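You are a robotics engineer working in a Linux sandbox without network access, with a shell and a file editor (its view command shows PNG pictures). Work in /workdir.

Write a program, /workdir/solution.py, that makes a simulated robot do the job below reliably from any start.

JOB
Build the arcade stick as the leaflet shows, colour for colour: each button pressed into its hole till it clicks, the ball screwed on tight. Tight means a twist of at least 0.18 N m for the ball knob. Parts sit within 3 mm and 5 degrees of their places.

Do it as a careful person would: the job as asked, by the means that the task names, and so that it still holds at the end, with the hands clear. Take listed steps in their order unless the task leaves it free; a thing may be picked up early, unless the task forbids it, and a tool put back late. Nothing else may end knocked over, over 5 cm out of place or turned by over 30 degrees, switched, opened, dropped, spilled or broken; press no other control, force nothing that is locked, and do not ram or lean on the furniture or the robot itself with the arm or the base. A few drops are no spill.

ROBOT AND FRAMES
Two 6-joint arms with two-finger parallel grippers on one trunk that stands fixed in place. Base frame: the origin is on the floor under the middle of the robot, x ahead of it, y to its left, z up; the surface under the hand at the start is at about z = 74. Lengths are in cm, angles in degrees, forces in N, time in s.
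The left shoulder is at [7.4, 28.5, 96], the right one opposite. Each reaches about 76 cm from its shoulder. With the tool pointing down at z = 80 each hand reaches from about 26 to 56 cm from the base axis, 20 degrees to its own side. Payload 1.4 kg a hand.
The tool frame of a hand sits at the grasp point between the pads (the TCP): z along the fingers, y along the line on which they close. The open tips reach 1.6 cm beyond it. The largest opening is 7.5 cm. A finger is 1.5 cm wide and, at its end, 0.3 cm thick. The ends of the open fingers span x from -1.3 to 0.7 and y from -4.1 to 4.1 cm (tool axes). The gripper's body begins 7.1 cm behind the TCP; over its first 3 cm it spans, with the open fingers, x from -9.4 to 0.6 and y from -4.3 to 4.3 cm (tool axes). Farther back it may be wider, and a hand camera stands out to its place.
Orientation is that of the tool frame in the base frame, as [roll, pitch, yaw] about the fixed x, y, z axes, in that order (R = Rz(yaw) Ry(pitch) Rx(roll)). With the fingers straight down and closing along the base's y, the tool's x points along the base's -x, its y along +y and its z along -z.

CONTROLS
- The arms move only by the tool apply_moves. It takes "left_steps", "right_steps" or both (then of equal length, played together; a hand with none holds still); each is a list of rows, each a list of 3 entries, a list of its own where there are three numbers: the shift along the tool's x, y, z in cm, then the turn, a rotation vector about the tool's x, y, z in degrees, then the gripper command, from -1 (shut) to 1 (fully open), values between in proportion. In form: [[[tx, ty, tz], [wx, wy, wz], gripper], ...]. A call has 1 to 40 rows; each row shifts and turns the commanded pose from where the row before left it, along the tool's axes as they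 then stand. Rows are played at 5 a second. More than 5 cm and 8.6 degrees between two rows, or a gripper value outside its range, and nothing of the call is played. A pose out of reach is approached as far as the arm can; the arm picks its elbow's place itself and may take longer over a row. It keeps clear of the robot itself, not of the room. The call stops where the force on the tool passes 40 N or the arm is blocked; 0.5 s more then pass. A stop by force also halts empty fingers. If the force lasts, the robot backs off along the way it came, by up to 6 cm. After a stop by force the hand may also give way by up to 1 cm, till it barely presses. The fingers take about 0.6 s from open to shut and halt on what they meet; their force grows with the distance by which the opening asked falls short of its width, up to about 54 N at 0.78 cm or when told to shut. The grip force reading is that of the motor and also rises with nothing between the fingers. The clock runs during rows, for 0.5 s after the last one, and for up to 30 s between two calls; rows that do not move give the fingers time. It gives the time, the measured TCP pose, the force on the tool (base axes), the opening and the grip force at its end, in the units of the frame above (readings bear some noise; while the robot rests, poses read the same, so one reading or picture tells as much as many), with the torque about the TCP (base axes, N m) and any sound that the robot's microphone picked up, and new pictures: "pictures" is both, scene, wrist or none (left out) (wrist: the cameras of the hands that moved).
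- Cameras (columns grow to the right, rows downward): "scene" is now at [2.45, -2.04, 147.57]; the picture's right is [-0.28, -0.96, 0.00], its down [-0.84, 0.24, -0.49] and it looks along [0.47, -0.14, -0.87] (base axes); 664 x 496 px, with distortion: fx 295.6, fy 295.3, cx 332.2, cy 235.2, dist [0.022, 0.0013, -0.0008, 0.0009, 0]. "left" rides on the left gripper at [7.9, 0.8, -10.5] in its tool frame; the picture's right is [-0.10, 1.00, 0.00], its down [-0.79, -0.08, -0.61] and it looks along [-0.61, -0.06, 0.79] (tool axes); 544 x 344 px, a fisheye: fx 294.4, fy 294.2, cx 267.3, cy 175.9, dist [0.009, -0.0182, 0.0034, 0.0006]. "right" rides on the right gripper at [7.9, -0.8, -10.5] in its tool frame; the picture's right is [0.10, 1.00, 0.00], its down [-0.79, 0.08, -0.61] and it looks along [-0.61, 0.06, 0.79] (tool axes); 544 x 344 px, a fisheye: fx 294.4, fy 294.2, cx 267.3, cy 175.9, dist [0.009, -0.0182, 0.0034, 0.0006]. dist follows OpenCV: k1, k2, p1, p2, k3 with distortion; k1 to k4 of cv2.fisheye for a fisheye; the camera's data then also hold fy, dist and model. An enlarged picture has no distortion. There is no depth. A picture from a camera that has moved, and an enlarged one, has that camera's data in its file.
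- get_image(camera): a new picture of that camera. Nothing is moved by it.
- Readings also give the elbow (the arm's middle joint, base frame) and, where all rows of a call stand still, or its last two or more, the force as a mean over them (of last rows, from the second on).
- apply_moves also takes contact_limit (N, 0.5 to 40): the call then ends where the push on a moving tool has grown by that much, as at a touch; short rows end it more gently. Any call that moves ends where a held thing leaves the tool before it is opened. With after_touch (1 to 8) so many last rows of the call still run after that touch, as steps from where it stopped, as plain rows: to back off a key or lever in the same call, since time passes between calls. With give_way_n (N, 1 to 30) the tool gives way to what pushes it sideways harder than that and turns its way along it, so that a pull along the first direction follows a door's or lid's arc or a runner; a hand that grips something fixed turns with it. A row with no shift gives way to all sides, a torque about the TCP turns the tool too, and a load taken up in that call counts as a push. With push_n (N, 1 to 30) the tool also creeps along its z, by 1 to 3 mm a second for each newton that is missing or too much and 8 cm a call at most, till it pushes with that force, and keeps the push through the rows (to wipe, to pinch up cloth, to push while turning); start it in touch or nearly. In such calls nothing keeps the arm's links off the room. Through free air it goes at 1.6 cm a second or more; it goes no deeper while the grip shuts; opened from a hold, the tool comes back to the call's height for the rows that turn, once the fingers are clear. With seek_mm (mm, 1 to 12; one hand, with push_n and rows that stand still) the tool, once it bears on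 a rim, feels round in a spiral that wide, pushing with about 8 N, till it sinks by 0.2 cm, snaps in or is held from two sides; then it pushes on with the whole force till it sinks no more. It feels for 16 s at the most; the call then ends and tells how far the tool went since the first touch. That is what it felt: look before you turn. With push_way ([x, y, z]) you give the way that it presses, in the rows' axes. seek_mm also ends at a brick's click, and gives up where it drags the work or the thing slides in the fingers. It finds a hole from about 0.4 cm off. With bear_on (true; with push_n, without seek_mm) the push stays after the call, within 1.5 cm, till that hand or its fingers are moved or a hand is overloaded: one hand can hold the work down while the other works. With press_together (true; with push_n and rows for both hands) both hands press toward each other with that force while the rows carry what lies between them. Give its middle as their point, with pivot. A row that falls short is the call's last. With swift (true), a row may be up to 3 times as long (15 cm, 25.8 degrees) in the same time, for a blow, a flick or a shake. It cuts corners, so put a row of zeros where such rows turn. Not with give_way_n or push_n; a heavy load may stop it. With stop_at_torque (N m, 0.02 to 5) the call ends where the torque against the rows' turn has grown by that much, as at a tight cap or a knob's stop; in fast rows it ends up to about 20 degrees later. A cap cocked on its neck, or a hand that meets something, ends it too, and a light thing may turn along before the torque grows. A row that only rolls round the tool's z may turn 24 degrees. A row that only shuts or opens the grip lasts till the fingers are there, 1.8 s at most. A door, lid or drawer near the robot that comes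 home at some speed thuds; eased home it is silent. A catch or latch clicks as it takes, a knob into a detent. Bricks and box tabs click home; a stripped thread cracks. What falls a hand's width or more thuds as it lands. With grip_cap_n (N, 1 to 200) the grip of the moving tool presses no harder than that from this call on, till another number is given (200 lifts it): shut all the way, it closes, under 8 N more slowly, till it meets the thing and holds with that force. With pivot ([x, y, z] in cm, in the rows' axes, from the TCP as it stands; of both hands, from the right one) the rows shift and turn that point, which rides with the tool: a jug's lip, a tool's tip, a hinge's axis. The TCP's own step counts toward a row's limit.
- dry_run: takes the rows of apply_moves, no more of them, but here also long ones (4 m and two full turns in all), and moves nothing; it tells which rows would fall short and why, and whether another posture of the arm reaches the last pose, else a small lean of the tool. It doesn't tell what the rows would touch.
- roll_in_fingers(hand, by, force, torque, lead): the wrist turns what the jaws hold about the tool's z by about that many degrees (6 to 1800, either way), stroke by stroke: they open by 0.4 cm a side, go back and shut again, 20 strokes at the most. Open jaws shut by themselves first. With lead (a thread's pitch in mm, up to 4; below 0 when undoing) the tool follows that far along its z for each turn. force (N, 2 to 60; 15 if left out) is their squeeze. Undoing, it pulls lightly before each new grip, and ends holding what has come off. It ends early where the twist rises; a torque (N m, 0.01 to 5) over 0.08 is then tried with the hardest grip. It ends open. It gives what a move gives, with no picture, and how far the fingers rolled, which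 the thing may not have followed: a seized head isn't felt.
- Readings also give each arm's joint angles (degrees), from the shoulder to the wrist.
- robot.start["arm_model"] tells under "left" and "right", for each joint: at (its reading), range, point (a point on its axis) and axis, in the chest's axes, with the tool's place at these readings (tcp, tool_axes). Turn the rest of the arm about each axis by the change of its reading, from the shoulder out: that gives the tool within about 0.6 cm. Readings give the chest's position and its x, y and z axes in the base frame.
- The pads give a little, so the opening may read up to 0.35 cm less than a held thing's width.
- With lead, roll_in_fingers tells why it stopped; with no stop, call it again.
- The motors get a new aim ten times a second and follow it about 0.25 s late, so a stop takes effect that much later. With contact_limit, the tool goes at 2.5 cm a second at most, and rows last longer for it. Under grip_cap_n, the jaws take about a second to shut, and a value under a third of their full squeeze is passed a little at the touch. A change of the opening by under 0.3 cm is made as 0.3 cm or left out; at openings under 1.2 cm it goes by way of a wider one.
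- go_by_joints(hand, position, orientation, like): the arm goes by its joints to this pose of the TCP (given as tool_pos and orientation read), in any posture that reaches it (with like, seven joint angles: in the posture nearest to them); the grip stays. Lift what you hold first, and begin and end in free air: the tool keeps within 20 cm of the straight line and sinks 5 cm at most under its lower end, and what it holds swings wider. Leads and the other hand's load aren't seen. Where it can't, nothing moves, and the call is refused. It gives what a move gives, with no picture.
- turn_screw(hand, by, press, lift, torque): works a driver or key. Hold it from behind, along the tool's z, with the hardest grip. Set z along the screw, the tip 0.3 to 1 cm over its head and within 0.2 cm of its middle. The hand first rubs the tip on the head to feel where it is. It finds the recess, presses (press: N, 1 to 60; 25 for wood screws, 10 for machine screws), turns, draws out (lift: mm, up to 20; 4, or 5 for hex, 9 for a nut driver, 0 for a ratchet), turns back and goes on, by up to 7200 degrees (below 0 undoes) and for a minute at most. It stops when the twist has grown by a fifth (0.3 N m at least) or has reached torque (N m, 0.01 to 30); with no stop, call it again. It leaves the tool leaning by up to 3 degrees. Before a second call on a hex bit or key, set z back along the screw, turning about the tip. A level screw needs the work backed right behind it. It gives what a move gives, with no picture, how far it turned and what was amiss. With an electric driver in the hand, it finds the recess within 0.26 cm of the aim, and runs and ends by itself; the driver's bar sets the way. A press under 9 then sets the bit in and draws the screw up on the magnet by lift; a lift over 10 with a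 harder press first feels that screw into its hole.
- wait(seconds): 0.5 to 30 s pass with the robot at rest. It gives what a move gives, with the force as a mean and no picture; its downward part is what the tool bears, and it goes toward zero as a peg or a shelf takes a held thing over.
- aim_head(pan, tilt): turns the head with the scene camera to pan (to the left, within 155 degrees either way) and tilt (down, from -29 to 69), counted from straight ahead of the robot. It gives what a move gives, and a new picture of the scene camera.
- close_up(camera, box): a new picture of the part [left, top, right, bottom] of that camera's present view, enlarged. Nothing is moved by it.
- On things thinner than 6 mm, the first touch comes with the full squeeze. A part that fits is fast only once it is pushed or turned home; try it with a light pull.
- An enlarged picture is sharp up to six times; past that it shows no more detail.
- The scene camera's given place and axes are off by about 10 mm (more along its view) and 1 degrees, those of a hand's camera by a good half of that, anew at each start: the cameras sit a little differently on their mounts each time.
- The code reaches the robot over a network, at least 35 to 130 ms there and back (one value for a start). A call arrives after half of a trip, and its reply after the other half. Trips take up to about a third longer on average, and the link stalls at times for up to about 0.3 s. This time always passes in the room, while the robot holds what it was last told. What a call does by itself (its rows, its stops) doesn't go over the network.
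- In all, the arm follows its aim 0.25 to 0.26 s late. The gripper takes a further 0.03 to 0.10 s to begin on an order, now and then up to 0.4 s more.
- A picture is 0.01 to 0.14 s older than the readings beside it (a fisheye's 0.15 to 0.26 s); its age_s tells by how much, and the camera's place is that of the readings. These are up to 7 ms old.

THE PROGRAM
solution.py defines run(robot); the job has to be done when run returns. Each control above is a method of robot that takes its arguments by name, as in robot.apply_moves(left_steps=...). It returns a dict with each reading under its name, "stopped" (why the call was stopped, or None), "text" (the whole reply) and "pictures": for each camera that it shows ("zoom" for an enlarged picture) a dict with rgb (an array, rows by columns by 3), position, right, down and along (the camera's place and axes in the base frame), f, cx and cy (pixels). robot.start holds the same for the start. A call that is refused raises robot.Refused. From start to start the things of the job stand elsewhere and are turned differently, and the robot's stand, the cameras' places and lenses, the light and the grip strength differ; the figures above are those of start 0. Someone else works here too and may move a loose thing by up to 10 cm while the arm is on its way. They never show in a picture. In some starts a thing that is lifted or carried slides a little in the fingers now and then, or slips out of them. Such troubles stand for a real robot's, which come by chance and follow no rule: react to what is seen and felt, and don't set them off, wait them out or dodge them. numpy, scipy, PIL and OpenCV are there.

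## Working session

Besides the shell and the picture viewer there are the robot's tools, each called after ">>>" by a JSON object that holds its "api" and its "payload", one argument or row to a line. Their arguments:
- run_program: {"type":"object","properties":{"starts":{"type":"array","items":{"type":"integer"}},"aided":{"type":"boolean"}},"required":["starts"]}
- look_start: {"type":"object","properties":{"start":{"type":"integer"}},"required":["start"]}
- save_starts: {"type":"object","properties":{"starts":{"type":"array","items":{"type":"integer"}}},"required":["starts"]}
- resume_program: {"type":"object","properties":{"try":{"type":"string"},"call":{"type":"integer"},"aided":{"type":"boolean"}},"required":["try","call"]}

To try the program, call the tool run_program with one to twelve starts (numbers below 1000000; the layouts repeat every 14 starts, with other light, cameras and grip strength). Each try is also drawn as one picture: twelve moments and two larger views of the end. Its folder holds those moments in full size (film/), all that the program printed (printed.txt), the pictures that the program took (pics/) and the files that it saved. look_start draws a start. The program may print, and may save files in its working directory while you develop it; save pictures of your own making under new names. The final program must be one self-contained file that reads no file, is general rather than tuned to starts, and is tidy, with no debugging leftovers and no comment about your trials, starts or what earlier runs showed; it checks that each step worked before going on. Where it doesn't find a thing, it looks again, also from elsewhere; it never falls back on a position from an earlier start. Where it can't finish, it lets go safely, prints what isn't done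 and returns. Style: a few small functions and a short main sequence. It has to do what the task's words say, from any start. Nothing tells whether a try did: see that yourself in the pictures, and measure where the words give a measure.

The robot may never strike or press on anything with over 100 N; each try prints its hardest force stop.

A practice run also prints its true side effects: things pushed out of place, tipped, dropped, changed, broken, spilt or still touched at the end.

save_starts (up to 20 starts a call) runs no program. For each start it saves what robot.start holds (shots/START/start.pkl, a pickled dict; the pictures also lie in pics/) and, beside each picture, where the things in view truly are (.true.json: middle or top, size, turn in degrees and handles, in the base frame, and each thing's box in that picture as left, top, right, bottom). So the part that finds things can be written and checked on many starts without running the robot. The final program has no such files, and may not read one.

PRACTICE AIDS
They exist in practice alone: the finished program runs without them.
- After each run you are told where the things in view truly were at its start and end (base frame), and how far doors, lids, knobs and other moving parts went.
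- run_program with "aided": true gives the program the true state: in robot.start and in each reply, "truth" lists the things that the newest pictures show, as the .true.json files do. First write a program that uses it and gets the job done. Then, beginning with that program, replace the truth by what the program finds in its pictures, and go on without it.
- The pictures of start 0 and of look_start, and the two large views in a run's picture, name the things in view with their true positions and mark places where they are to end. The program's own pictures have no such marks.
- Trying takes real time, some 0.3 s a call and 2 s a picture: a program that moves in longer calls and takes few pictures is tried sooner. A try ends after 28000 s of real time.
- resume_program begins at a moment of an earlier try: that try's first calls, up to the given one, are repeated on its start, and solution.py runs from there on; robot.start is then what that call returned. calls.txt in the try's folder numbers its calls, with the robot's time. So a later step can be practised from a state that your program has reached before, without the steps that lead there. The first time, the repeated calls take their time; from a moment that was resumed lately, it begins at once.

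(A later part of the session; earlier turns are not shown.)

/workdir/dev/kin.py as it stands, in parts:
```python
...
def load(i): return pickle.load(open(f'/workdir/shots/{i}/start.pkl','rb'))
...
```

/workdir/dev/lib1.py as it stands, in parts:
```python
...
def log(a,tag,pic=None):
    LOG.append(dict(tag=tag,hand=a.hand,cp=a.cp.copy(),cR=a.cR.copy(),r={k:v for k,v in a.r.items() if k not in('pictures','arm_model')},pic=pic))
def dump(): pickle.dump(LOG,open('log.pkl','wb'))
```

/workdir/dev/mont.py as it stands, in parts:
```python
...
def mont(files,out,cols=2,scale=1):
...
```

>>> {"api": "run_program", "payload": {
  "starts": [4,5,11],
  "aided": true
}}

```text
start 4: the program ran to its end; ended at 144 s after 144 calls; force stops 0; side effects: none; picture: runs/005_start4/film.png
truly, at the start (base frame, cm): arcade stick case middle [58.0, -7.0, 79.2], turned -90.0 degrees; shaft sleeve middle [39.9, 18.6, 74.7], turned 90.0 degrees; dust washer middle [51.2, 17.0, 75.8], turned -90.0 degrees; arcade button middle [32.2, -18.6, 75.4], turned 30.0 degrees; arcade button middle [45.4, 18.0, 76.3], turned -14.0 degrees; arcade button middle [32.4, -5.4, 75.4], turned -102.0 degrees; arcade button middle [35.1, -11.7, 75.4], turned 171.0 degrees; arcade button middle [37.5, -27.8, 75.4], turned -28.0 degrees; arcade button middle [36.5, 4.0, 75.4], turned 122.0 degrees; arcade button middle [35.9, 16.1, 75.4], turned 140.0 degrees; arcade button middle [44.8, -29.7, 76.3], turned 55.0 degrees; ball knob middle [56.0, -31.0, 76.6], turned -121.0 degrees; arcade stick work board middle [57.2, -7.0, 74.8], turned -90.0 degrees; teal t-shirt middle [60.2, 37.0, 75.1], its own corners (two of the hem, then the upper outer ends) [[44.5, 32.4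, 74.9], [44.5, 41.6, 75.0], [54.7, 47.0, 75.0], [54.7, 26.9, 75.0]], the middle of its top edge [41.9, 37.0, 74.2], 28% lying open
truly, at the end (base frame, cm): arcade stick case middle [58.0, -7.0, 79.2], turned -90.0 degrees; shaft sleeve middle [39.9, 18.6, 74.7], turned 90.0 degrees; dust washer middle [51.2, 17.0, 75.8], turned -90.0 degrees; arcade button middle [32.2, -18.6, 75.4], turned 30.0 degrees; arcade button middle [45.4, 18.0, 76.3], turned -14.0 degrees; arcade button middle [32.4, -5.4, 75.4], turned -102.0 degrees; arcade button middle [35.1, -11.7, 75.4], turned 171.0 degrees; arcade button middle [37.5, -27.8, 75.4], turned -28.0 degrees; arcade button middle [36.5, 4.0, 75.4], turned 122.0 degrees; arcade button middle [35.9, 16.1, 75.4], turned 140.0 degrees; arcade button middle [44.8, -29.7, 76.3], turned 55.0 degrees; ball knob middle [56.0, -31.0, 76.6], turned -121.0 degrees; teal t-shirt middle [60.2, 37.0, 75.1], its own corners (two of the hem, then the upper outer ends) [[44.5, 32.4, 74.9], [44.5, 41.6, 75.0], [54.7, 47.0, 75.0], [54.7, 26.9, 75.0]], the middle of its top edge [41.9, 37.0, 74.2], 28% lying open
ght to [ 58.  -10.   88.2] err [-0.07 -0.15 -0.11] [-0.23  0.34  0.14] F [3.2, 1.0, -0.1] w 7.5 stop None | []
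t109.5 right to [ 58. -10.  88.] err [-0.02 -0.11  0.01] [-0.11  0.06  0.14] F [1.7, 1.7, 0.4] w 7.5 stop None | []
t110.3 right to [ 58.  -10.   87.8] err [ 0.06 -0.11  0.23] [-0.11  0.06  0.14] F [0.9, 0.4, 1.5] w 7.5 stop None | []
t111.1 right to [ 58.  -10.   87.6] err [ 0.14 -0.06  0.42] [-0.   -0.22  0.14] F [1.6, -0.5, 1.2] w 7.5 stop None | []
t111.9 right to [ 58.  -10.   87.4] err [ 0.22 -0.17  0.64] [ 0.07 -0.4   0.04] F [4.9, 1.9, 0.8] w 7.5 stop None | []
t112.7 right to [ 58.  -10.   87.6] err [ 0.15 -0.05  0.34] [ 0.04 -0.31  0.14] F [0.7, 0.0, 0.8] w 7.5 stop None | []
t113.5 right to [ 58.  -10.   87.8] err [ 0.15 -0.04  0.12] [ 0.04 -0.31  0.14] F [-5.9, -2.7, -0.7] w 7.5 stop None | []
t114.3 right to [ 58. -10.  88.] err [ 0.16 -0.09 -0.06] [ 0.04 -0.31  0.14] F [-2.3, -0.3, 0.0] w 7.5 stop None | []
t115.1 right to [ 58.  -10.   88.2] err [ 0.02 -0.11 -0.27] [-0.11  0.06  0.14] F [-4.1, -1.5, -0.7] w 7.5 stop None | []
t119.3 left to [48.41 -1.1  94.99] err [-0.23 -0.1   0.37] [-0.26 -0.05 -0.36] F [-5.9, 2.8, -2.6] w 7.5 stop None | []
t120.8 left to [46.48  0.85 90.75] err [ 0.04 -0.05 -0.42] [-0.02  0.53 -0.44] F [5.3, -4.1, 0.2] w 7.5 stop None | []
t122.9 left to [57.67 -3.23 87.21] err [-0.25 -0.13  0.57] [-0.49 -0.15 -0.06] F [-6.3, 5.7, -0.8] w 7.5 stop None | []
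t124.8 left to [45.88 -2.57 87.5 ] err [ 0.09 -0.02 -0.61] [ 0.53  0.49 -0.21] F [3.3, -2.8, -1.0] w 7.5 stop None | []
t126.7 left to [56.02 -7.73 87.47] err [ 0.05 -0.24  0.91] [-0.55 -0.91  0.18] F [-2.3, 1.2, 0.5] w 7.5 stop None | []
t129.0 left to [50.55 -9.51 88.02] err [ 0.03 -0.15  0.49] [-0.63 -0.23 -0.26] F [-4.7, 7.1, -0.9] w 7.5 stop None | []
t131.5 left to [56.24 -5.56 89.7 ] err [ 0.13 -0.13  0.8 ] [-0.4  -0.94  0.14] F [-6.1, 3.4, -0.6] w 7.5 stop None | []
t133.9 left to [44.14 -7.19 87.43] err [-0.11 -0.12 -0.5 ] [-0.02  0.18 -0.51] F [0.0, 1.5, -1.2] w 7.5 stop None | []
t135.6 left to [51.43 -7.99 87.9 ] err [ 0.07 -0.1   0.6 ] [-0.46 -0.26  0.51] F [-0.1, -0.4, 1.7] w 7.5 stop None | []
t137.9 left to [46.15 -1.5  89.68] err [ 0.08 -0.05  0.57] [-0.63 -0.91  0.17] F [-3.5, 2.6, -0.8] w 7.5 stop None | []
t140.3 left to [51.9   2.18 88.67] err [ 0.04 -0.05 -0.34] [0.53 0.51 0.15] F [4.5, -1.6, -0.4] w 7.5 stop None | []
t142.0 left to [51.21  4.38 91.5 ] err [-0.07  0.13  0.38] [-0.69 -0.41  0.24] F [-4.4, 3.1, -0.6] w 7.5 stop None | []

start 5: the program ran to its end; ended at 137 s after 144 calls; force stops 0; side effects: none; picture: runs/005_start5/film.png
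truly, at the start (base frame, cm): arcade stick case middle [58.0, -2.0, 79.2], turned -90.0 degrees; shaft sleeve middle [31.5, 23.0, 75.3], turned 140.0 degrees; dust washer middle [51.2, 22.0, 75.8], turned -90.0 degrees; arcade button middle [33.8, -23.3, 75.4], turned 29.0 degrees; arcade button middle [35.3, -3.0, 75.4], turned 152.0 degrees; arcade button middle [30.6, 3.4, 75.4], turned 178.0 degrees; arcade button middle [29.3, 13.2, 75.4], turned 37.0 degrees; arcade button middle [37.8, -13.7, 75.4], turned -83.0 degrees; arcade button middle [44.0, 1.2, 76.3], turned -90.0 degrees; arcade button middle [45.1, 20.4, 76.3], turned 71.0 degrees; arcade button middle [30.8, -9.2, 75.4], turned 117.0 degrees; ball knob middle [51.1, -27.0, 76.6], turned 116.0 degrees; arcade stick work board middle [57.2, -2.0, 74.8], turned -90.0 degrees
truly, at the end (base frame, cm): arcade stick case middle [58.0, -2.0, 79.2], turned -90.0 degrees; shaft sleeve middle [31.5, 23.0, 75.3], turned 140.0 degrees; dust washer middle [51.2, 22.0, 75.8], turned -90.0 degrees; arcade button middle [33.8, -23.3, 75.4], turned 29.0 degrees; arcade button middle [35.3, -3.0, 75.4], turned 152.0 degrees; arcade button middle [30.6, 3.4, 75.4], turned 178.0 degrees; arcade button middle [29.3, 13.2, 75.4], turned 37.0 degrees; arcade button middle [37.8, -13.7, 75.4], turned -83.0 degrees; arcade button middle [44.0, 1.2, 76.3], turned -90.0 degrees; arcade button middle [45.1, 20.4, 76.3], turned 71.0 degrees; arcade button middle [30.8, -9.2, 75.4], turned 117.0 degrees; ball knob middle [51.1, -27.0, 76.6], turned 116.0 degrees; teal t-shirt middle [60.2, 42.0, 75.1], its own corners (two of the hem, then the upper outer ends) [[44.5, 37.4, 74.9], [44.5, 46.6, 75.0], [54.7, 52.0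, 75.0], [54.7, 31.9, 75.0]], the middle of its top edge [41.9, 42.0, 74.2], 28% lying open
] F [-1.4, -1.4, -0.6] w 7.5 stop None | []
t101.9 right to [58.  -5.  88.2] err [ 0.04 -0.25  0.07] [0.15 0.06 0.21] F [6.3, 2.7, 0.7] w 7.5 stop None | []
t102.6 right to [58. -5. 88.] err [ 0.   -0.28  0.07] [0.08 0.25 0.21] F [-0.7, 0.0, 0.9] w 7.5 stop None | []
t103.4 right to [58.  -5.  87.8] err [ 0.07 -0.16  0.26] [ 0.23 -0.12  0.22] F [3.8, 2.3, 1.9] w 7.5 stop None | []
t104.1 right to [58.  -5.  87.6] err [ 0.05 -0.15  0.31] [ 0.23 -0.12  0.32] F [3.3, 1.1, 0.2] w 7.5 stop None | []
t104.9 right to [58.  -5.  87.4] err [-0.05 -0.25  0.21] [0.15 0.06 0.21] F [2.8, 1.7, 0.9] w 7.5 stop None | []
t105.6 right to [58.  -5.  87.6] err [-0.05 -0.25  0.01] [0.15 0.06 0.21] F [2.0, 0.4, 1.3] w 7.5 stop None | []
t106.4 right to [58.  -5.  87.8] err [-0.07 -0.22 -0.18] [0.15 0.06 0.31] F [-0.2, -1.1, -0.2] w 7.5 stop None | []
t107.1 right to [58. -5. 88.] err [-0.08 -0.2  -0.35] [0.15 0.06 0.31] F [1.6, -0.1, 0.1] w 7.5 stop None | []
t107.9 right to [58.  -5.  88.2] err [-0.14 -0.27 -0.59] [-0.04  0.31  0.26] F [-2.6, -2.5, -1.5] w 7.5 stop None | []
t111.9 left to [45.88  2.43 87.5 ] err [ 0.17 -0.25  0.79] [-0.76 -0.68 -0.41] F [-0.2, -0.1, 2.0] w 7.5 stop None | []
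t113.7 left to [56.02 -2.73 87.47] err [-0.13 -0.06  0.37] [-0.44 -0.63  0.08] F [-6.7, 3.7, -0.9] w 7.5 stop None | []
t115.7 left to [48.75 -4.91 92.59] err [0.06 0.07 0.33] [-0.3  -0.05 -0.37] F [-2.3, 3.9, -0.8] w 7.5 stop None | []
t118.7 left to [54.   -0.81 89.67] err [-0.13 -0.1   0.46] [-0.43 -0.95  0.33] F [-8.2, 3.8, -2.4] w 7.5 stop None | []
t120.9 left to [56.24 -4.68 87.08] err [0.11 0.1  0.62] [-0.22 -0.21 -0.38] F [-3.2, 3.8, -0.6] w 7.5 stop None | []
t122.9 left to [50.55 -4.51 88.02] err [-0.05  0.1  -0.91] [ 0.45  0.81 -0.15] F [8.2, -8.5, -0.9] w 7.5 stop None | []
t125.3 left to [56.24 -0.56 89.7 ] err [ 0.01 -0.14  0.54] [-0.6  -0.69  0.08] F [-6.6, 4.1, -1.3] w 7.5 stop None | []
t127.5 left to [44.14 -2.19 87.43] err [ 0.14 -0.1  -0.57] [ 0.32  0.61 -0.48] F [4.2, -4.7, -1.3] w 7.5 stop None | []
t129.1 left to [51.43 -2.99 87.9 ] err [ 0.04 -0.17  1.07] [-0.88 -0.69  0.13] F [-0.9, 0.9, 1.9] w 7.5 stop None | []
t131.1 left to [47.31 -6.75 88.83] err [ 0.11 -0.01  0.42] [-0.52  0.16 -0.26] F [-3.8, 6.0, -0.9] w 7.5 stop None | []
t133.7 left to [46.15  3.5  89.68] err [-0.22 -0.03 -0.51] [0.48 0.65 0.05] F [2.1, -1.6, 0.2] w 7.5 stop None | []
t135.9 left to [51.9   7.18 88.67] err [ 0.12 -0.12  0.22] [-0.2  -0.04  0.01] F [0.2, -0.5, 1.4] w 7.5 stop None | []

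start 11: the program ran to its end; ended at 140 s after 144 calls; force stops 0; side effects: none; picture: runs/005_start11/film.png
truly, at the start (base frame, cm): arcade stick case middle [58.0, -2.0, 79.2], turned -90.0 degrees; shaft sleeve middle [40.0, 3.2, 75.3], turned 107.0 degrees; dust washer middle [51.2, 22.0, 75.8], turned -90.0 degrees; arcade button middle [37.1, -14.6, 75.4], turned 130.0 degrees; arcade button middle [41.7, 22.6, 76.3], turned -2.0 degrees; arcade button middle [34.1, 15.9, 75.4], turned -65.0 degrees; arcade button middle [44.0, 7.5, 76.3], turned -90.0 degrees; arcade button middle [39.0, -29.6, 75.6], turned 20.0 degrees; arcade button middle [33.9, 6.0, 75.4], turned -158.0 degrees; arcade button middle [32.9, -4.1, 75.4], turned 171.0 degrees; arcade button middle [34.7, -32.4, 75.4], turned 40.0 degrees; ball knob middle [56.4, -28.7, 76.6], turned 39.0 degrees; arcade stick work board middle [57.2, -2.0, 74.8], turned -90.0 degrees
truly, at the end (base frame, cm): arcade stick case middle [58.0, -2.0, 79.2], turned -90.0 degrees; shaft sleeve middle [40.0, 3.2, 75.3], turned 107.0 degrees; dust washer middle [51.2, 22.0, 75.8], turned -90.0 degrees; arcade button middle [37.1, -14.6, 75.4], turned 130.0 degrees; arcade button middle [41.7, 22.6, 76.3], turned -2.0 degrees; arcade button middle [34.1, 15.9, 75.4], turned -65.0 degrees; arcade button middle [44.0, 7.5, 76.3], turned -90.0 degrees; arcade button middle [39.0, -29.6, 75.6], turned 20.0 degrees; arcade button middle [33.9, 6.0, 75.4], turned -158.0 degrees; arcade button middle [32.9, -4.1, 75.4], turned 171.0 degrees; arcade button middle [34.7, -32.4, 75.4], turned 40.0 degrees; ball knob middle [56.4, -28.7, 76.6], turned 39.0 degrees; teal t-shirt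 middle [60.2, 42.0, 75.1], its own corners (two of the hem, then the upper outer ends) [[44.5, 37.4, 74.9], [44.5, 46.6, 75.0], [54.7, 52.0, 75.0], [54.7, 31.9, 75.0]], the middle of its top edge [41.9, 42.0, 74.2], 28% lying open
2, 1.2, 1.6] w 7.5 stop None | []
t103.8 right to [58.  -5.  88.2] err [ 0.08 -0.19  0.17] [ 0.08 -0.19  0.1 ] F [5.8, 1.8, 1.9] w 7.5 stop None | []
t104.6 right to [58. -5. 88.] err [ 0.1  -0.15  0.33] [ 0.11 -0.28  0.1 ] F [3.1, 0.9, 0.8] w 7.5 stop None | []
t105.3 right to [58.  -5.  87.8] err [ 0.08 -0.17  0.33] [ 0.08 -0.19  0.1 ] F [2.6, 1.7, 0.9] w 7.5 stop None | []
t106.1 right to [58.  -5.  87.6] err [ 0.14 -0.12  0.49] [ 0.15 -0.37  0.1 ] F [3.4, 0.7, 1.2] w 7.5 stop None | []
t106.9 right to [58.  -5.  87.4] err [ 0.08 -0.17  0.41] [ 0.11 -0.28  0.1 ] F [2.7, 0.6, 1.9] w 7.5 stop None | []
t107.6 right to [58.  -5.  87.6] err [ 0.08 -0.16  0.24] [ 0.15 -0.37  0.1 ] F [3.8, 1.0, 0.9] w 7.5 stop None | []
t108.4 right to [58.  -5.  87.8] err [ 0.04 -0.21  0.03] [ 0.08 -0.19  0.1 ] F [2.9, 1.2, -0.7] w 7.5 stop None | []
t109.2 right to [58. -5. 88.] err [ 0.01 -0.18 -0.2 ] [ 0.08 -0.19  0.1 ] F [-0.6, -1.4, -0.3] w 7.5 stop None | []
t109.9 right to [58.  -5.  88.2] err [-0.01 -0.17 -0.21] [ 0.04 -0.09  0.1 ] F [-4.5, -2.5, -0.6] w 7.5 stop None | []
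t114.1 left to [45.88  2.43 87.5 ] err [ 0.06 -0.17  0.54] [-0.39 -0.48 -0.3 ] F [-0.4, -0.4, 2.3] w 7.5 stop None | []
t116.0 left to [56.02 -2.73 87.47] err [-0.11 -0.21  0.58] [-0.36 -0.45  0.08] F [-5.7, 3.0, -0.1] w 7.5 stop None | []
t118.0 left to [48.75 -4.91 92.59] err [0.14 0.05 0.35] [-0.57 -0.29 -0.53] F [-2.5, 3.5, -0.2] w 7.5 stop None | []
t121.0 left to [54.   -0.81 89.67] err [-0.12 -0.16  0.49] [-0.34 -0.56  0.28] F [-6.2, 1.9, -0.6] w 7.5 stop None | []
t123.2 left to [56.24 -4.68 87.08] err [0.15 0.09 0.66] [-0.52 -0.13 -0.23] F [-3.4, 3.4, 1.0] w 7.5 stop None | []
t125.3 left to [50.55 -4.51 88.02] err [ 0.06 -0.01 -0.69] [ 0.21  0.66 -0.25] F [3.6, -3.6, -0.4] w 7.5 stop None | []
t127.7 left to [56.24 -0.56 89.7 ] err [ 0.06 -0.12  0.93] [-0.76 -0.95  0.18] F [-6.6, 3.5, -0.6] w 7.5 stop None | []
t129.9 left to [44.14 -2.19 87.43] err [ 0.08  0.09 -0.53] [ 0.32  0.61 -0.18] F [3.5, -1.8, -0.3] w 7.5 stop None | []
t131.6 left to [51.43 -2.99 87.9 ] err [ 0.1  -0.02  1.05] [-0.71 -0.72  0.07] F [-0.8, 0.7, 2.3] w 7.5 stop None | []
t133.6 left to [47.31 -6.75 88.83] err [0.1  0.08 0.45] [-0.79 -0.24 -0.29] F [-3.6, 4.1, -0.7] w 7.5 stop None | []
t136.2 left to [46.15  3.5  89.68] err [ 0.06 -0.2  -0.51] [0.18 0.13 0.15] F [2.3, -2.1, 0.7] w 7.5 stop None | []
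t138.4 left to [51.9   7.18 88.67] err [ 0.07 -0.08  0.26] [0.01 0.   0.38] F [2.0, -0.9, 0.9] w 7.5 stop None | []
```

```bash
ls /workdir/runs /workdir/runs/005*
```

```text
/workdir/runs:
002_start4
003_start4
004_start4
005_start11
005_start4
005_start5

/workdir/runs/005_start11:
calls.txt
film
film.png
log.pkl
pics
printed.txt
solution.py

/workdir/runs/005_start4:
calls.txt
film
film.png
log.pkl
pics
printed.txt
solution.py

/workdir/runs/005_start5:
calls.txt
film
film.png
log.pkl
pics
printed.txt
solution.py
```

```bash
cd /workdir/dev; cat > trk.py <<'EOF'
import cv2, numpy as np
from scipy.ndimage import map_coordinates
from scipy.optimize import least_squares
from scipy.spatial import cKDTree
from scipy.spatial.transform import Rotation as Rot

def pose(p=(0,0,0),R=np.eye(3)):
    T=np.eye(4);T[:3,:3]=R;T[:3,3]=p;return T
def inv(T): return pose(-T[:3,:3].T@T[:3,3],T[:3,:3].T)
def apply(T,X): return np.asarray(X,float)@T[:3,:3].T+T[:3,3]
def turn(v): return Rot.from_rotvec(v,degrees=True).as_matrix()
def delta(x): return pose(x[:3],turn(x[3:]))
def undelta(T): return np.r_[T[:3,3],Rot.from_matrix(T[:3,:3]).as_rotvec(degrees=True)]

class View:
    def __init__(s,pic):
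        s.rgb=pic['rgb'].astype(np.float32)
        s.f=pic['f'];s.c=np.array([pic['cx'],pic['cy']])
        s.T=pose(pic['position'],Rot.from_matrix(np.array([pic['right'],pic['down'],pic['along']]).T).as_matrix())
        s.size=np.array(s.rgb.shape[1::-1])
    def pixel(s,X):
        return X[...,:2]/np.maximum(X[...,2:],0.5)*s.f+s.c
    def ray(s,uv):
        uv=np.asarray(uv,float)
        return np.concatenate([(uv-s.c)/s.f,np.ones(uv.shape[:-1]+(1,))],-1)
    def inside(s,uv,m=2): return ((uv>m)&(uv<s.size-1-m)).all(-1)
def sample(img,uv):
    sh=uv.shape[:-1];u=uv.reshape(-1,2).astype(np.float32)
    n=len(u);pad=(-n)%1000
    u=np.vstack([u,np.zeros((pad,2),np.float32)]).reshape(-1,1000,2)
    o=cv2.remap(img,u,None,cv2.INTER_LINEAR,borderMode=cv2.BORDER_REPLICATE)
    return o.reshape((-1,)+img.shape[2:])[:n].reshape(sh+img.shape[2:])

HOLES=np.array([(1.6,.8),(2.8,-2.85),(2.8,-6.5),(2,-10.15),(-2.3,1.4),(-1.1,-2.25),(-1.1,-5.9),(-1.9,-9.55)])
STICK=np.array([0,7.8])
STRIPES=((-5.42,(255,150,90)),(-5.96,(255,235,90)),(-6.5,(100,215,205)))
def panel_colour(P):
    x,y=P[...,0],P[...,1]
    out=np.empty(x.shape+(3,),np.float32);out[:]=(85,90,120)
    out[abs(y)>12.3]=(130,95,75)
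    for c,col in STRIPES: out[(abs(x-c)<.18)&(abs(y)<12.3)]=col
    d=np.min([np.hypot(x-a,y-b) for a,b in HOLES],0)
    e=np.hypot(x-STICK[0],y-STICK[1])
    out[d<1.5]=10;out[e<1.1]=60
    out[(abs(d-1.75)<.06)|(abs(e-3.17)<.06)]=235
    return out,(abs(x)<9)&(abs(y)<13.4)
def coarse(view,T,span):
    """T: case in camera frame"""
    g=np.stack(np.meshgrid(np.arange(0,view.size[0],2.),np.arange(0,view.size[1],2.)),-1)
    d=view.ray(g);Ti=inv(T);D=d@Ti[:3,:3].T
    t=-Ti[2,3]/np.minimum(D[...,2],-1e-6)
    col,m=panel_colour(Ti[:3,3]+D*t[...,None])
    sig=view.f*np.radians(0.6)
    w=cv2.GaussianBlur(m.astype(np.float32),(0,0),sig/2)
    col=cv2.GaussianBlur(col*m[...,None],(0,0),sig/2)/np.maximum(w,1e-3)[...,None]
    img=cv2.GaussianBlur(view.rgb,(0,0),sig)
    idx=np.flatnonzero(w.ravel()>.8)
    if len(idx)<50: return T,0
    idx=idx[np.random.default_rng(0).permutation(len(idx))[:1500]]
    d=d.reshape(-1,3)[idx];col=col.reshape(-1,3)[idx]
    a=np.arange(-span,span+.1,.75)
    Rs=turn([(i,j,k) for i in a for j in a for k in (-2.5,0,2.5)])
    uv=view.pixel(np.einsum('kij,nj->kni',Rs,d))
    ok=view.inside(uv).astype(np.float32)[...,None];n=ok.sum(1,keepdims=True)+1
    I=sample(img,uv)
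    I=(I-(I*ok).sum(1,keepdims=True)/n)*ok;C=(col-(col*ok).sum(1,keepdims=True)/n)*ok
    s=(I*C).sum((1,2))/np.sqrt((I*I).sum((1,2))*(C*C).sum((1,2))+1)*np.sqrt(n[:,0,0]/len(d))
    return pose(R=Rs[s.argmax()])@T,s.max()
def marks():
    P=[];N=[];K=[]
    for c,r,n in [(h,1.75,48) for h in HOLES]+[(STICK,3.17,80)]:
        a=np.arange(n)*2*np.pi/n;u=np.c_[np.cos(a),np.sin(a)]
        P.append(c+r*u);N.append(u);K.append(np.zeros(n))
    y=np.arange(-12,12,.2)
    P.append(np.c_[np.full(len(y),STRIPES[1][0]),y]);N.append(np.tile([1.,0],(len(y),1)));K.append(np.ones(len(y)))
    P,N=np.vstack(P),np.vstack(N)
    return np.c_[P,np.zeros(len(P))],np.c_[N,np.zeros(len(N))],np.concatenate(K).astype(int)
MP,MN,MK=marks()
def refine(view,T,sd=(1,1,1,3,3,3),dbg=None):
    R,G,B=np.moveaxis(view.rgb,2,0)
    maps=cv2.GaussianBlur(np.dstack([np.minimum(np.minimum(R,G),B),np.minimum(R,G)-B+(G-R)*0]),(0,0),.8)
    T0=T;x=np.zeros(6)
    for reach in (14,9,5,3,2.5):
        T=delta(x)@T0
        uv=view.pixel(apply(T,MP))
        tan=view.pixel(apply(T,MP+.02*np.cross(MN,[0,0,1])))-uv
        n=tan[:,::-1]*[1,-1]/(np.linalg.norm(tan,axis=1,keepdims=True)+1e-9)
        scale=abs(((view.pixel(apply(T,MP+.02*MN))-uv)*n).sum(1))/.02
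        half=np.maximum(scale*np.where(MK,.27,.13),2.)
        s=np.linspace(-reach,reach,29)
        at=uv[:,None]+s[:,None]*n[:,None]
        off=(half[:,None]*n)[:,None]
        k=np.arange(len(uv))
        mid,lo,hi=(sample(maps,at+o)[k,:,MK] for o in (0,-off,off))
        resp=np.minimum(mid-lo,mid-hi)
        sm=(mid-(lo+hi)/2)
        j=(resp*(1-.4*(s/reach)**2)).argmax(1)
        good=(resp[k,j]>12)&(j>0)&(j<28)&view.inside(uv,4)&(apply(T,MP)[:,2]>1.5)
        obs=uv+s[j][:,None]*n
        # centroid
        t=np.linspace(-1,1,15)
        prof=sample(maps,obs[:,None]+t[:,None]*off*1.15)[k,:,MK]
        base=np.maximum(prof[:,0],prof[:,-1])
        w=np.maximum(prof-(.65*base+.35*prof.max(1))[:,None],0)+1e-6
        obs=obs+((w@t)/w.sum(1))[:,None]*off[:,0]*1.15
        if good.sum()<20: return T,0,9
        P,o,nn=MP[good],obs[good],n[good]
        f=lambda x:np.r_[((view.pixel(apply(delta(x)@T0,P))-o)*nn).sum(1)/(.08*reach+.1)]
        def res(x):
            r=f(x);return np.r_[np.sign(r)*np.sqrt(np.log1p(r*r)),x/sd]
        x=least_squares(res,x,max_nfev=12).x
    r=f(x)*(.08*reach+.1)
    if dbg is not None: dbg.extend([o,r])
    return delta(x)@T0,int((abs(r)<.7).sum()),np.median(abs(r))
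def draw(view,T,dbg=None):
    im=np.ascontiguousarray(view.rgb[:,:,::-1].astype(np.uint8))
    for u in view.pixel(apply(T,MP)): 
        if view.inside(u): cv2.circle(im,tuple(np.round(u*8).astype(int)),6,(0,0,255),-1,shift=3)
    return im
if __name__=='__main__':
    import pickle,sys,time
    from mont import mont
    np.set_printoptions(precision=2,suppress=True,linewidth=200)
    out={}
    for st,C in ((4,[58,-7,79.9]),(5,[58,-2,79.9]),(11,[58,-2,79.9])):
        L=pickle.load(open(f'../runs/005_start{st}/log.pkl','rb'));ims=[]
        for e in L:
            if e['tag']!='view': continue
            t0=time.time()
            v=View(e['pic']);T=inv(v.T)@pose(C)
            T1,s=coarse(v,T,12);T2,n,r=refine(v,T1)
            cam=pose(C)@inv(T2)
            e['cam']=cam;e['n']=n;e['res']=r;e['camread']=v.T;e['pic']=None
            if st==4: print(e['hand'],f'{s:.2f}',n,f'{r:.2f}',cam[:3,3]-v.T[:3,3],undelta(cam@inv(v.T))[3:],np.array(e['r'][e['hand']+'_joint angles'])[[0,1,3,4,5,6]],f'{time.time()-t0:.1f}')
            ims.append(draw(v,T2))
        out[st]=L
        if st==4: mont(ims[:12],'/tmp/a.png',4,.6)
    pickle.dump(out,open('cal.pkl','wb'))
EOF
python3 trk.py
```

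```text
right 0.81 555 0.09 [-0.82  0.69 -0.21] [ 1.07 -6.59  1.92] [ 27.8  14.1  98.6  37.  103.4  21.8] 2.0
right 0.65 527 0.10 [-0.97  0.77  0.21] [ 1.17 -5.31  1.57] [ 35.9  33.9  87.7  27.3 128.5  46.2] 1.9
right 0.65 394 0.04 [-0.92  0.87 -0.25] [ 1.32 -6.49  2.12] [31.1 40.8 66.7 41.4 99.5 15.3] 1.5
right 0.76 489 0.10 [-0.84  0.8  -0.35] [ 1.6  -6.29  2.1 ] [ 33.8  35.2  84.7  32.7 101.9  21.5] 1.5
right 0.77 562 0.08 [-1.18  0.8  -0.78] [ 1.81 -6.35  2.49] [ 31.1  45.1  56.7  63.  100.8  34.5] 1.8
right 0.71 502 0.04 [-0.87  0.78 -0.54] [ 1.23 -7.03  2.37] [ 23.3  49.7  50.   63.4  82.8 -24. ] 1.8
right 0.54 408 0.05 [-0.15  0.37  0.9 ] [-0.97 -8.51  1.45] [  2.7  26.7  94.1  34.5  42.2 -57.5] 1.6
right 0.64 538 0.07 [-0.17  0.31  0.81] [-1.14 -8.31  1.76] [  1.5  27.8  94.3  35.1  49.5 -57.9] 1.5
right 0.72 535 0.06 [-0.53  0.49  0.49] [ 0.09 -7.46  1.4 ] [ 19.9  17.6 112.9   5.7  81.7  -8. ] 1.7
right 0.49 416 0.03 [0.   0.99 1.12] [  2.5  -10.34   2.12] [ 20.8  51.6  40.1  76.4  77.5 -43.1] 1.6
right 0.81 517 0.03 [-0.89  0.49  0.03] [-0.09 -7.48  2.29] [  9.1  53.   39.5  75.8  69.9 -61.1] 1.6
right 0.54 84 1.04 [-1.58  1.92  0.65] [-4.4  -0.85  7.33] [ 13.4  26.2 101.5  12.9  58.9 -31. ] 1.8
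right 0.74 525 0.11 [-1.09  0.78 -0.49] [ 1.91 -5.84  2.13] [ 35.3  44.8  63.6  54.3 109.4  48.2] 1.6
right 0.83 567 0.04 [-0.57  0.51 -0.06] [-0.08 -7.35  2.02] [ 14.4  31.6  82.9  38.4  80.3 -18.2] 1.5
right 0.79 558 0.09 [-0.8   0.75 -0.05] [ 1.13 -6.46  1.93] [ 30.4  23.8  97.8  25.4 103.1  19.2] 1.8
right 0.60 453 0.04 [-0.31  0.53  0.59] [-0.36 -8.13  1.79] [  9.7  20.4  93.6  37.1  60.1 -42.5] 1.6
right 0.69 487 0.10 [-0.76  0.71  0.41] [ 1.04 -6.64  1.47] [ 32.7  22.  112.3  -0.8 101.   10.3] 1.5
right 0.68 559 0.07 [-1.07  0.67 -0.35] [ 1.07 -6.2   2.3 ] [ 27.1  40.6  73.5  43.3 108.7  38.3] 1.6
right 0.72 452 0.04 [-0.87  0.69 -0.72] [ 1.58 -6.77  2.03] [27.8 47.2 43.2 69.8 88.7 -5.1] 1.5
right 0.61 422 0.26 [-1.27  0.28  0.13] [-0.25 -6.78  1.54] [ 22.4   8.1 135.8 -12.5  81.8  -6.9] 1.5
right 0.68 551 0.06 [-0.95  0.59 -0.34] [ 0.75 -6.5   2.21] [ 24.2  45.   67.6  40.6 103.8  26.4] 1.6
right 0.45 494 0.04 [-0.3   0.47  0.82] [-0.66 -8.2   1.48] [  8.4  25.5 101.2  17.3  56.2 -37.3] 1.5
right 0.64 351 0.25 [-1.17  1.16 -0.29] [ 2.15 -5.53  1.7 ] [ 45.   26.7  98.9  31.  124.6  53.6] 1.5
right 0.69 561 0.06 [-0.93  0.6  -0.45] [ 0.9  -6.58  2.13] [ 24.7  42.8  63.9  48.8 101.9  24.8] 1.6
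right 0.68 556 0.05 [-0.48  0.7   0.29] [ 0.26 -7.7   1.91] [ 17.1  28.6  95.8  25.4  71.1 -28.6] 1.5
right 0.64 526 0.03 [-0.4   0.52  0.47] [-0.21 -7.96  1.8 ] [ 11.2  35.9  82.4  33.5  62.8 -41. ] 1.5
left 0.81 528 0.08 [-0.87 -0.55  0.32] [ 0.99 -3.81 -1.26] [36.4 44.2 51.  57.6 89.7  0. ] 1.7
left 0.84 474 0.10 [-0.85 -0.39  0.3 ] [ 1.15 -3.68 -0.91] [36.6 34.  80.3 35.4 94.7  8.5] 1.6
left 0.75 450 0.06 [-1.05 -0.45  0.25] [ 1.24 -3.57 -0.89] [34.1 58.2 47.1 36.  96.3  8.4] 1.5
left 0.58 323 0.21 [-1.04 -0.32  0.26] [ 1.17 -3.5  -0.24] [ 44.7  30.  106.1  -4.9 111.8  17.5] 1.7
left 0.74 436 0.06 [-1.09 -0.47  0.2 ] [ 1.13 -3.62 -0.7 ] [ 39.1  60.7  42.4  35.6 100.4  11.8] 1.6
left 0.61 557 0.09 [-1.25 -0.66 -0.05] [ 1.04 -3.02 -0.8 ] [ 49.5  63.3  37.   50.7 130.4  50.4] 1.5
left 0.80 410 0.05 [-0.99 -0.38  0.28] [ 1.23 -3.74 -0.67] [35.9 57.5 43.1 38.8 93.   3.2] 1.7
left 0.74 337 0.18 [-1.17 -0.71  0.13] [ 0.9  -2.81 -0.95] [ 51.6  44.8  72.7  35.7 124.3  48. ] 1.5
left 0.61 481 0.10 [-1.26 -0.54  0.18] [ 1.1  -3.26 -0.34] [ 46.2  45.   77.2   9.4 118.6  23.6] 1.5
left 0.82 515 0.09 [-0.89 -0.55  0.19] [ 0.91 -3.81 -1.34] [38.5 44.1 61.8 50.7 93.4  8.1] 1.6
left 0.75 480 0.10 [-0.45 -0.11  0.62] [ 1.28 -4.21 -0.24] [ 24.9  34.8  92.3   8.8  63.1 -24.8] 1.6
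left 0.81 518 0.09 [-0.39 -0.06  0.68] [ 1.34 -4.09 -0.59] [ 25.4  35.4  76.2  36.   70.5 -27.8] 1.5
```

View /tmp/a.png

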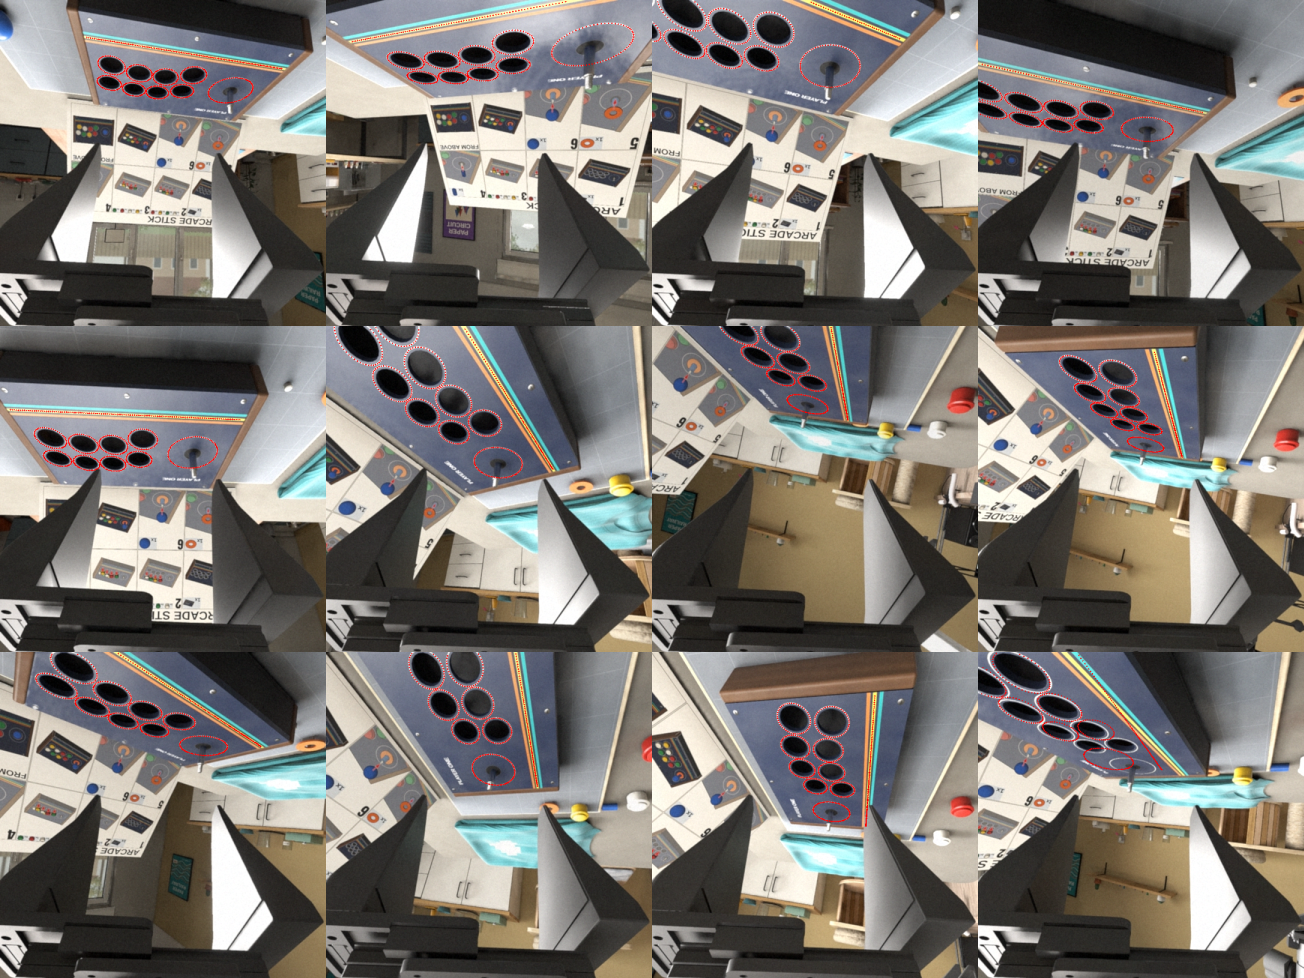

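```bash
cd /workdir/dev; cat > fitcal.py <<'EOF'
from trk import *
import pickle
np.set_printoptions(precision=2,suppress=True,linewidth=200)
AX=np.array([(0,0,1),(0,1,0),(0,1,0),(0,1,0),(1,0,0),(0,0,-1.)])
PT=np.array([(0,0,0),(2,0,0),(2,0,26.4),(26.5,0,32.4),(26.5,0,25),(26.5,0,25.)])
Q0=np.array([0,0,90,90,0,0.])
def fk(hand,q,links=False):
    T=pose((6,30 if hand=='left' else -30,96));Ts=[]
    for a,p,d in zip(AX,PT,q-Q0):
        R=turn(a*d);T=T@pose(p-R@p,R);Ts.append(T)
    T=T@pose((22.1,0,8.37),np.diag([-1.,1,-1]))
    return (T,Ts) if links else T
def ik(hand,T):
    x,y,z,p=T[:3].T
    w6=p-4.4*x-16.63*z-np.array([6,30 if hand=='left' else -30,96.])
    a=np.arctan2(w6[1],w6[0]); e=np.array([np.cos(a),np.sin(a),0]); n=np.array([-e[1],e[0],0])
    side=np.arcsin(z@n)
    d=z-(z@n)*n; d/=np.linalg.norm(d)
    pitch=np.arctan2(d@e,-d[2])
    w5=w6-7.4*d
    r,h=w5@e-2,w5[2]
    L=np.hypot(r,h)
    x0=np.cross(n,d)
    roll=np.arctan2(np.cross(x0,x)@z,x0@x)
    l1,l2=26.4,np.hypot(24.5,6)
    bend=np.arccos(np.clip((L*L-l1*l1-l2*l2)/(2*l1*l2),-1,1))
    up=np.arctan2(h,r)+np.arctan2(l2*np.sin(bend),l1+l2*np.cos(bend))
    q2=np.pi/2-up; q4=bend+np.arctan2(6,24.5)
    return np.degrees([a,q2,q4,np.pi-q2-q4-pitch,side,roll])
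def readT(r,h): return pose(r[h+'_tool_pos'],Rot.from_euler('xyz',r[h+'_orientation'],degrees=True).as_matrix())
def torques(hand,q):
    T,Ts=fk(hand,q,True)
    coms=[(0,0,0),(2,0,13),(14,0,31),(26.5,0,28),(26.5,0,22),(26,0,16)];m=[0,1.5,1,.45,.4,.6]
    tau=[]
    for j in range(6):
        a=Ts[j][:3,:3]@AX[j];p=apply(Ts[j],PT[j])
        tau.append(sum(np.cross(apply(Ts[k],coms[k])-p,[0,0,-9.81*m[k]/100])@a for k in range(j,6)))
    return np.array(tau)
if __name__=='__main__':
  D=pickle.load(open('cal.pkl','rb'))
  for st,L in D.items():
    for h in ('right','left'):
        E=[e for e in L if e['tag']=='view' and e['hand']==h and e['n']>300 and e['res']<.15]
        for e in E:
            e['T']=readT(e['r'],h);e['q']=ik(h,e['T']);e['tau']=torques(h,e['q'])
            e['qr']=np.array(e['r'][h+'_joint angles'])[[0,1,3,4,5,6]]
        print(st,h,len(E),'ik',E[0]['q'],E[0]['qr'],undelta(inv(fk(h,E[0]['q']))@E[0]['T']))
        M=inv(E[0]['T'])@E[0]['camread']
        def res(x,show=False):
            o=[]
            for e in E:
                dq=x[:6].copy();dq[1:5]+=x[12:16]*e['tau'][1:5];dq[3:5]+=x[16:18]*np.tanh(e['tau'][3:5]/.05)
                Tc=fk(h,e['q']+dq)@M@delta(x[6:12])
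                d=np.r_[e['cam'][:3,3]-Tc[:3,3]+[0,0,x[18]],undelta(e['cam']@inv(Tc))[3:]]
                if show and st==4 and h=='right': print('    ',d,e['tau'][1:5],e['q'])
                o.append(d/[.1,.1,.1,.3,.3,.3])
            return np.r_[np.ravel(o),x[:6]/3,x[6:9]/.4,x[9:12]/.6,x[12:16]/1,x[16:18]/2,x[18]/.3]
        r=least_squares(res,np.zeros(19),loss='soft_l1')
        res(r.x,True)
        print('  off',r.x[:6],'mount',r.x[6:12],'flex',r.x[12:16],'lash',r.x[16:18],'z',r.x[18:])
        print('  rms',np.sqrt((r.fun[:6*len(E)].reshape(-1,6)**2).mean(0))*[.1,.1,.1,.3,.3,.3])
EOF
python3 fitcal.py
```

```text
4 right 23 ik [ 27.84  14.14  98.56  36.99 -13.45  21.85] [ 27.8  14.1  98.6  37.  103.4  21.8] [0. 0. 0. 0. 0. 0.]
     [ 0.39  0.36 -0.   -0.64  1.18 -0.06] [7.58 5.56 0.76 0.12] [ 27.84  14.14  98.56  36.99 -13.45  21.85]
     [-0.22 -0.12 -0.08 -0.34  0.17 -0.38] [9.99 5.38 0.73 0.33] [ 35.84  33.9   87.65  27.3  -38.43  46.17]
     [-0.    0.14 -0.01  0.15 -0.51  0.08] [11.02  5.62  0.78  0.09] [31.08 40.79 66.6  41.5  -9.52 15.32]
     [ 0.04  0.13 -0.14 -0.15  0.13 -0.07] [10.15  5.38  0.69  0.11] [ 33.77  35.21  84.7   32.67 -11.89  21.49]
     [-0.25 -0.07 -0.28  0.41  0.03 -0.  ] [11.06  5.22  0.38  0.1 ] [ 31.14  45.09  56.8   62.92 -10.87  34.5 ]
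     [-0.46  0.12 -0.21  0.25 -0.31 -0.02] [11.54  5.24  0.43 -0.07] [ 23.34  49.67  50.05  63.41   7.22 -24.01]
     [-0.2  -0.18  0.17  0.04 -0.05  0.07] [ 8.94  5.23  0.56 -0.42] [  2.67  26.71  94.04  34.53  47.81 -57.53]
     [-0.28 -0.2   0.08  0.11  0.04  0.12] [ 9.04  5.18  0.54 -0.37] [  1.47  27.83  94.22  35.13  40.5  -57.94]
     [ 0.2   0.04  0.28 -0.65  0.48  0.04] [ 7.95  5.45  1.06 -0.07] [ 19.91  17.65 112.91   5.67   8.4   -8.06]
     [ 0.16  0.35  1.15  1.61 -3.42 -0.33] [11.48  5.    0.3  -0.12] [ 20.82  51.68  39.98  76.48  12.43 -43.1 ]
     [-1.17 -0.21 -0.25  0.22 -0.61 -0.17] [11.62  5.01  0.3  -0.19] [  9.12  53.13  39.23  75.94  20.08 -61.02]
     [-0.2  -0.2  -0.21  0.37 -0.02 -0.27] [11.09  5.27  0.44  0.19] [ 35.31  44.83  63.67  54.28 -19.38  48.21]
     [ 0.09 -0.05  0.    0.03  0.15  0.13] [ 9.8   5.47  0.68 -0.09] [ 14.43  31.65  82.89  38.4    9.64 -18.14]
     [ 0.18  0.22 -0.04 -0.51  0.57 -0.08] [8.81 5.48 0.82 0.12] [ 30.42  23.77  97.8   25.36 -13.12  19.21]
     [ 0.2   0.15  0.08 -0.18  0.39  0.17] [ 8.37  5.49  0.7  -0.27] [  9.64  20.4   93.46  37.25  29.88 -42.55]
     [ 0.1   0.18  0.14 -0.85  0.16 -0.07] [8.45 5.36 1.11 0.08] [ 32.68  21.98 112.32  -0.82 -10.96  10.31]
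     [-0.27 -0.3  -0.09  0.36 -0.1   0.03] [10.73  5.36  0.57  0.18] [ 27.09  40.58  73.5   43.24 -18.75  38.3 ]
     [-0.15  0.1  -0.28  0.26 -0.12 -0.28] [11.23  5.18  0.51 -0.01] [27.78 47.08 43.37 69.69  1.34 -5.09]
     [-0.26 -0.45  0.04  0.47 -0.57  0.13] [11.32  5.48  0.68  0.13] [ 24.23  45.02  67.58  40.54 -13.91  26.43]
     [ 0.   -0.12  0.25 -0.26 -0.09  0.27] [ 8.91  5.37  0.85 -0.28] [  8.44  25.43 101.25  17.19  33.74 -37.27]
     [-0.13 -0.32 -0.09  0.4  -0.46 -0.08] [11.08  5.46  0.62  0.11] [ 24.74  42.89  63.75  48.94 -11.9   24.81]
     [ 0.01  0.2   0.07 -0.29  0.1   0.16] [ 9.29  5.33  0.75 -0.17] [ 17.16  28.62  95.84  25.43  18.97 -28.56]
     [-0.17 -0.09  0.13  0.02 -0.53  0.1 ] [10.26  5.41  0.69 -0.25] [ 11.24  35.91  82.45  33.52  27.15 -41.  ]
  off [  1.58 -11.57   3.73  -4.21  -1.37  -1.23] mount [ 0.36 -0.55 -0.17 -0.82 -0.16 -0.41] flex [0.61 0.03 1.65 1.25] lash [-1.29  0.15] z [1.38]
  rms [0.32 0.21 0.29 0.5  0.82 0.17]
4 left 10 ik [-36.42  44.25  50.8   57.65  -0.24   0.07] [36.4 44.2 51.  57.6 89.7  0. ] [-0. -0.  0.  0.  0.  0.]
  off [-1.53 -2.93  1.37 -1.34  2.77  1.19] mount [-0.18  0.   -0.65 -0.7   0.15  0.3 ] flex [ 0.15 -0.05  0.33  0.12] lash [-0.56  0.29] z [0.27]
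  rms [0.05 0.17 0.09 0.14 0.18 0.17]
5 right 23 ik [ 34.64  20.14  90.22  40.65 -16.94  27.9 ] [ 34.6  20.1  90.3  40.6 107.   27.9] [-0.  0.  0. -0. -0.  0.]
  off [ 0.7  -3.09  2.39 -1.42 -0.25 -6.38] mount [-0.3  -0.06  0.26  0.41 -0.1  -0.07] flex [ 0.15 -0.16  0.44  0.3 ] lash [-0.59  0.08] z [0.15]
  rms [0.07 0.1  0.06 0.18 0.11 0.1 ]
5 left 11 ik [-34.76  49.88  63.8   24.76   7.46  -8.55] [34.8 49.9 63.8 24.7 97.4  8.5] [ 0. -0.  0.  0. -0. -0.]
  off [-0.41  0.75  0.61  0.84  2.51 -1.24] mount [ 0.23 -0.02  0.5   0.23 -0.52 -0.81] flex [-0.01 -0.16  0.2  -0.41] lash [0.36 0.11] z [-0.05]
  rms [0.07 0.06 0.1  0.09 0.07 0.16]
11 right 24 ik [ 34.58  19.98  90.58  40.14 -16.79  27.84] [ 34.6  20.   90.5  40.2 106.8  27.8] [ 0. -0.  0.  0.  0. -0.]
  off [ 0.98 -0.65  0.21 -0.32 -2.18 -2.48] mount [ 0.17 -0.1   0.61  0.12 -0.36 -0.62] flex [ 0.05  0.02  0.34 -0.02] lash [-0.14  0.09] z [-0.08]
  rms [0.07 0.08 0.04 0.08 0.07 0.1 ]
11 left 10 ik [-34.88  50.25  62.54  25.86   7.5   -8.66] [34.9 50.3 62.5 25.8 97.5  8.6] [-0.  0. -0.  0. -0. -0.]
  off [ 0.11 -1.16  0.87  0.16 -0.12 -0.01] mount [-0.03 -0.12 -0.41  0.17  0.13  0.11] flex [ 0.08 -0.09  0.08  0.  ] lash [0.07 0.11] z [0.1]
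  rms [0.05 0.09 0.08 0.08 0.1  0.14]
```

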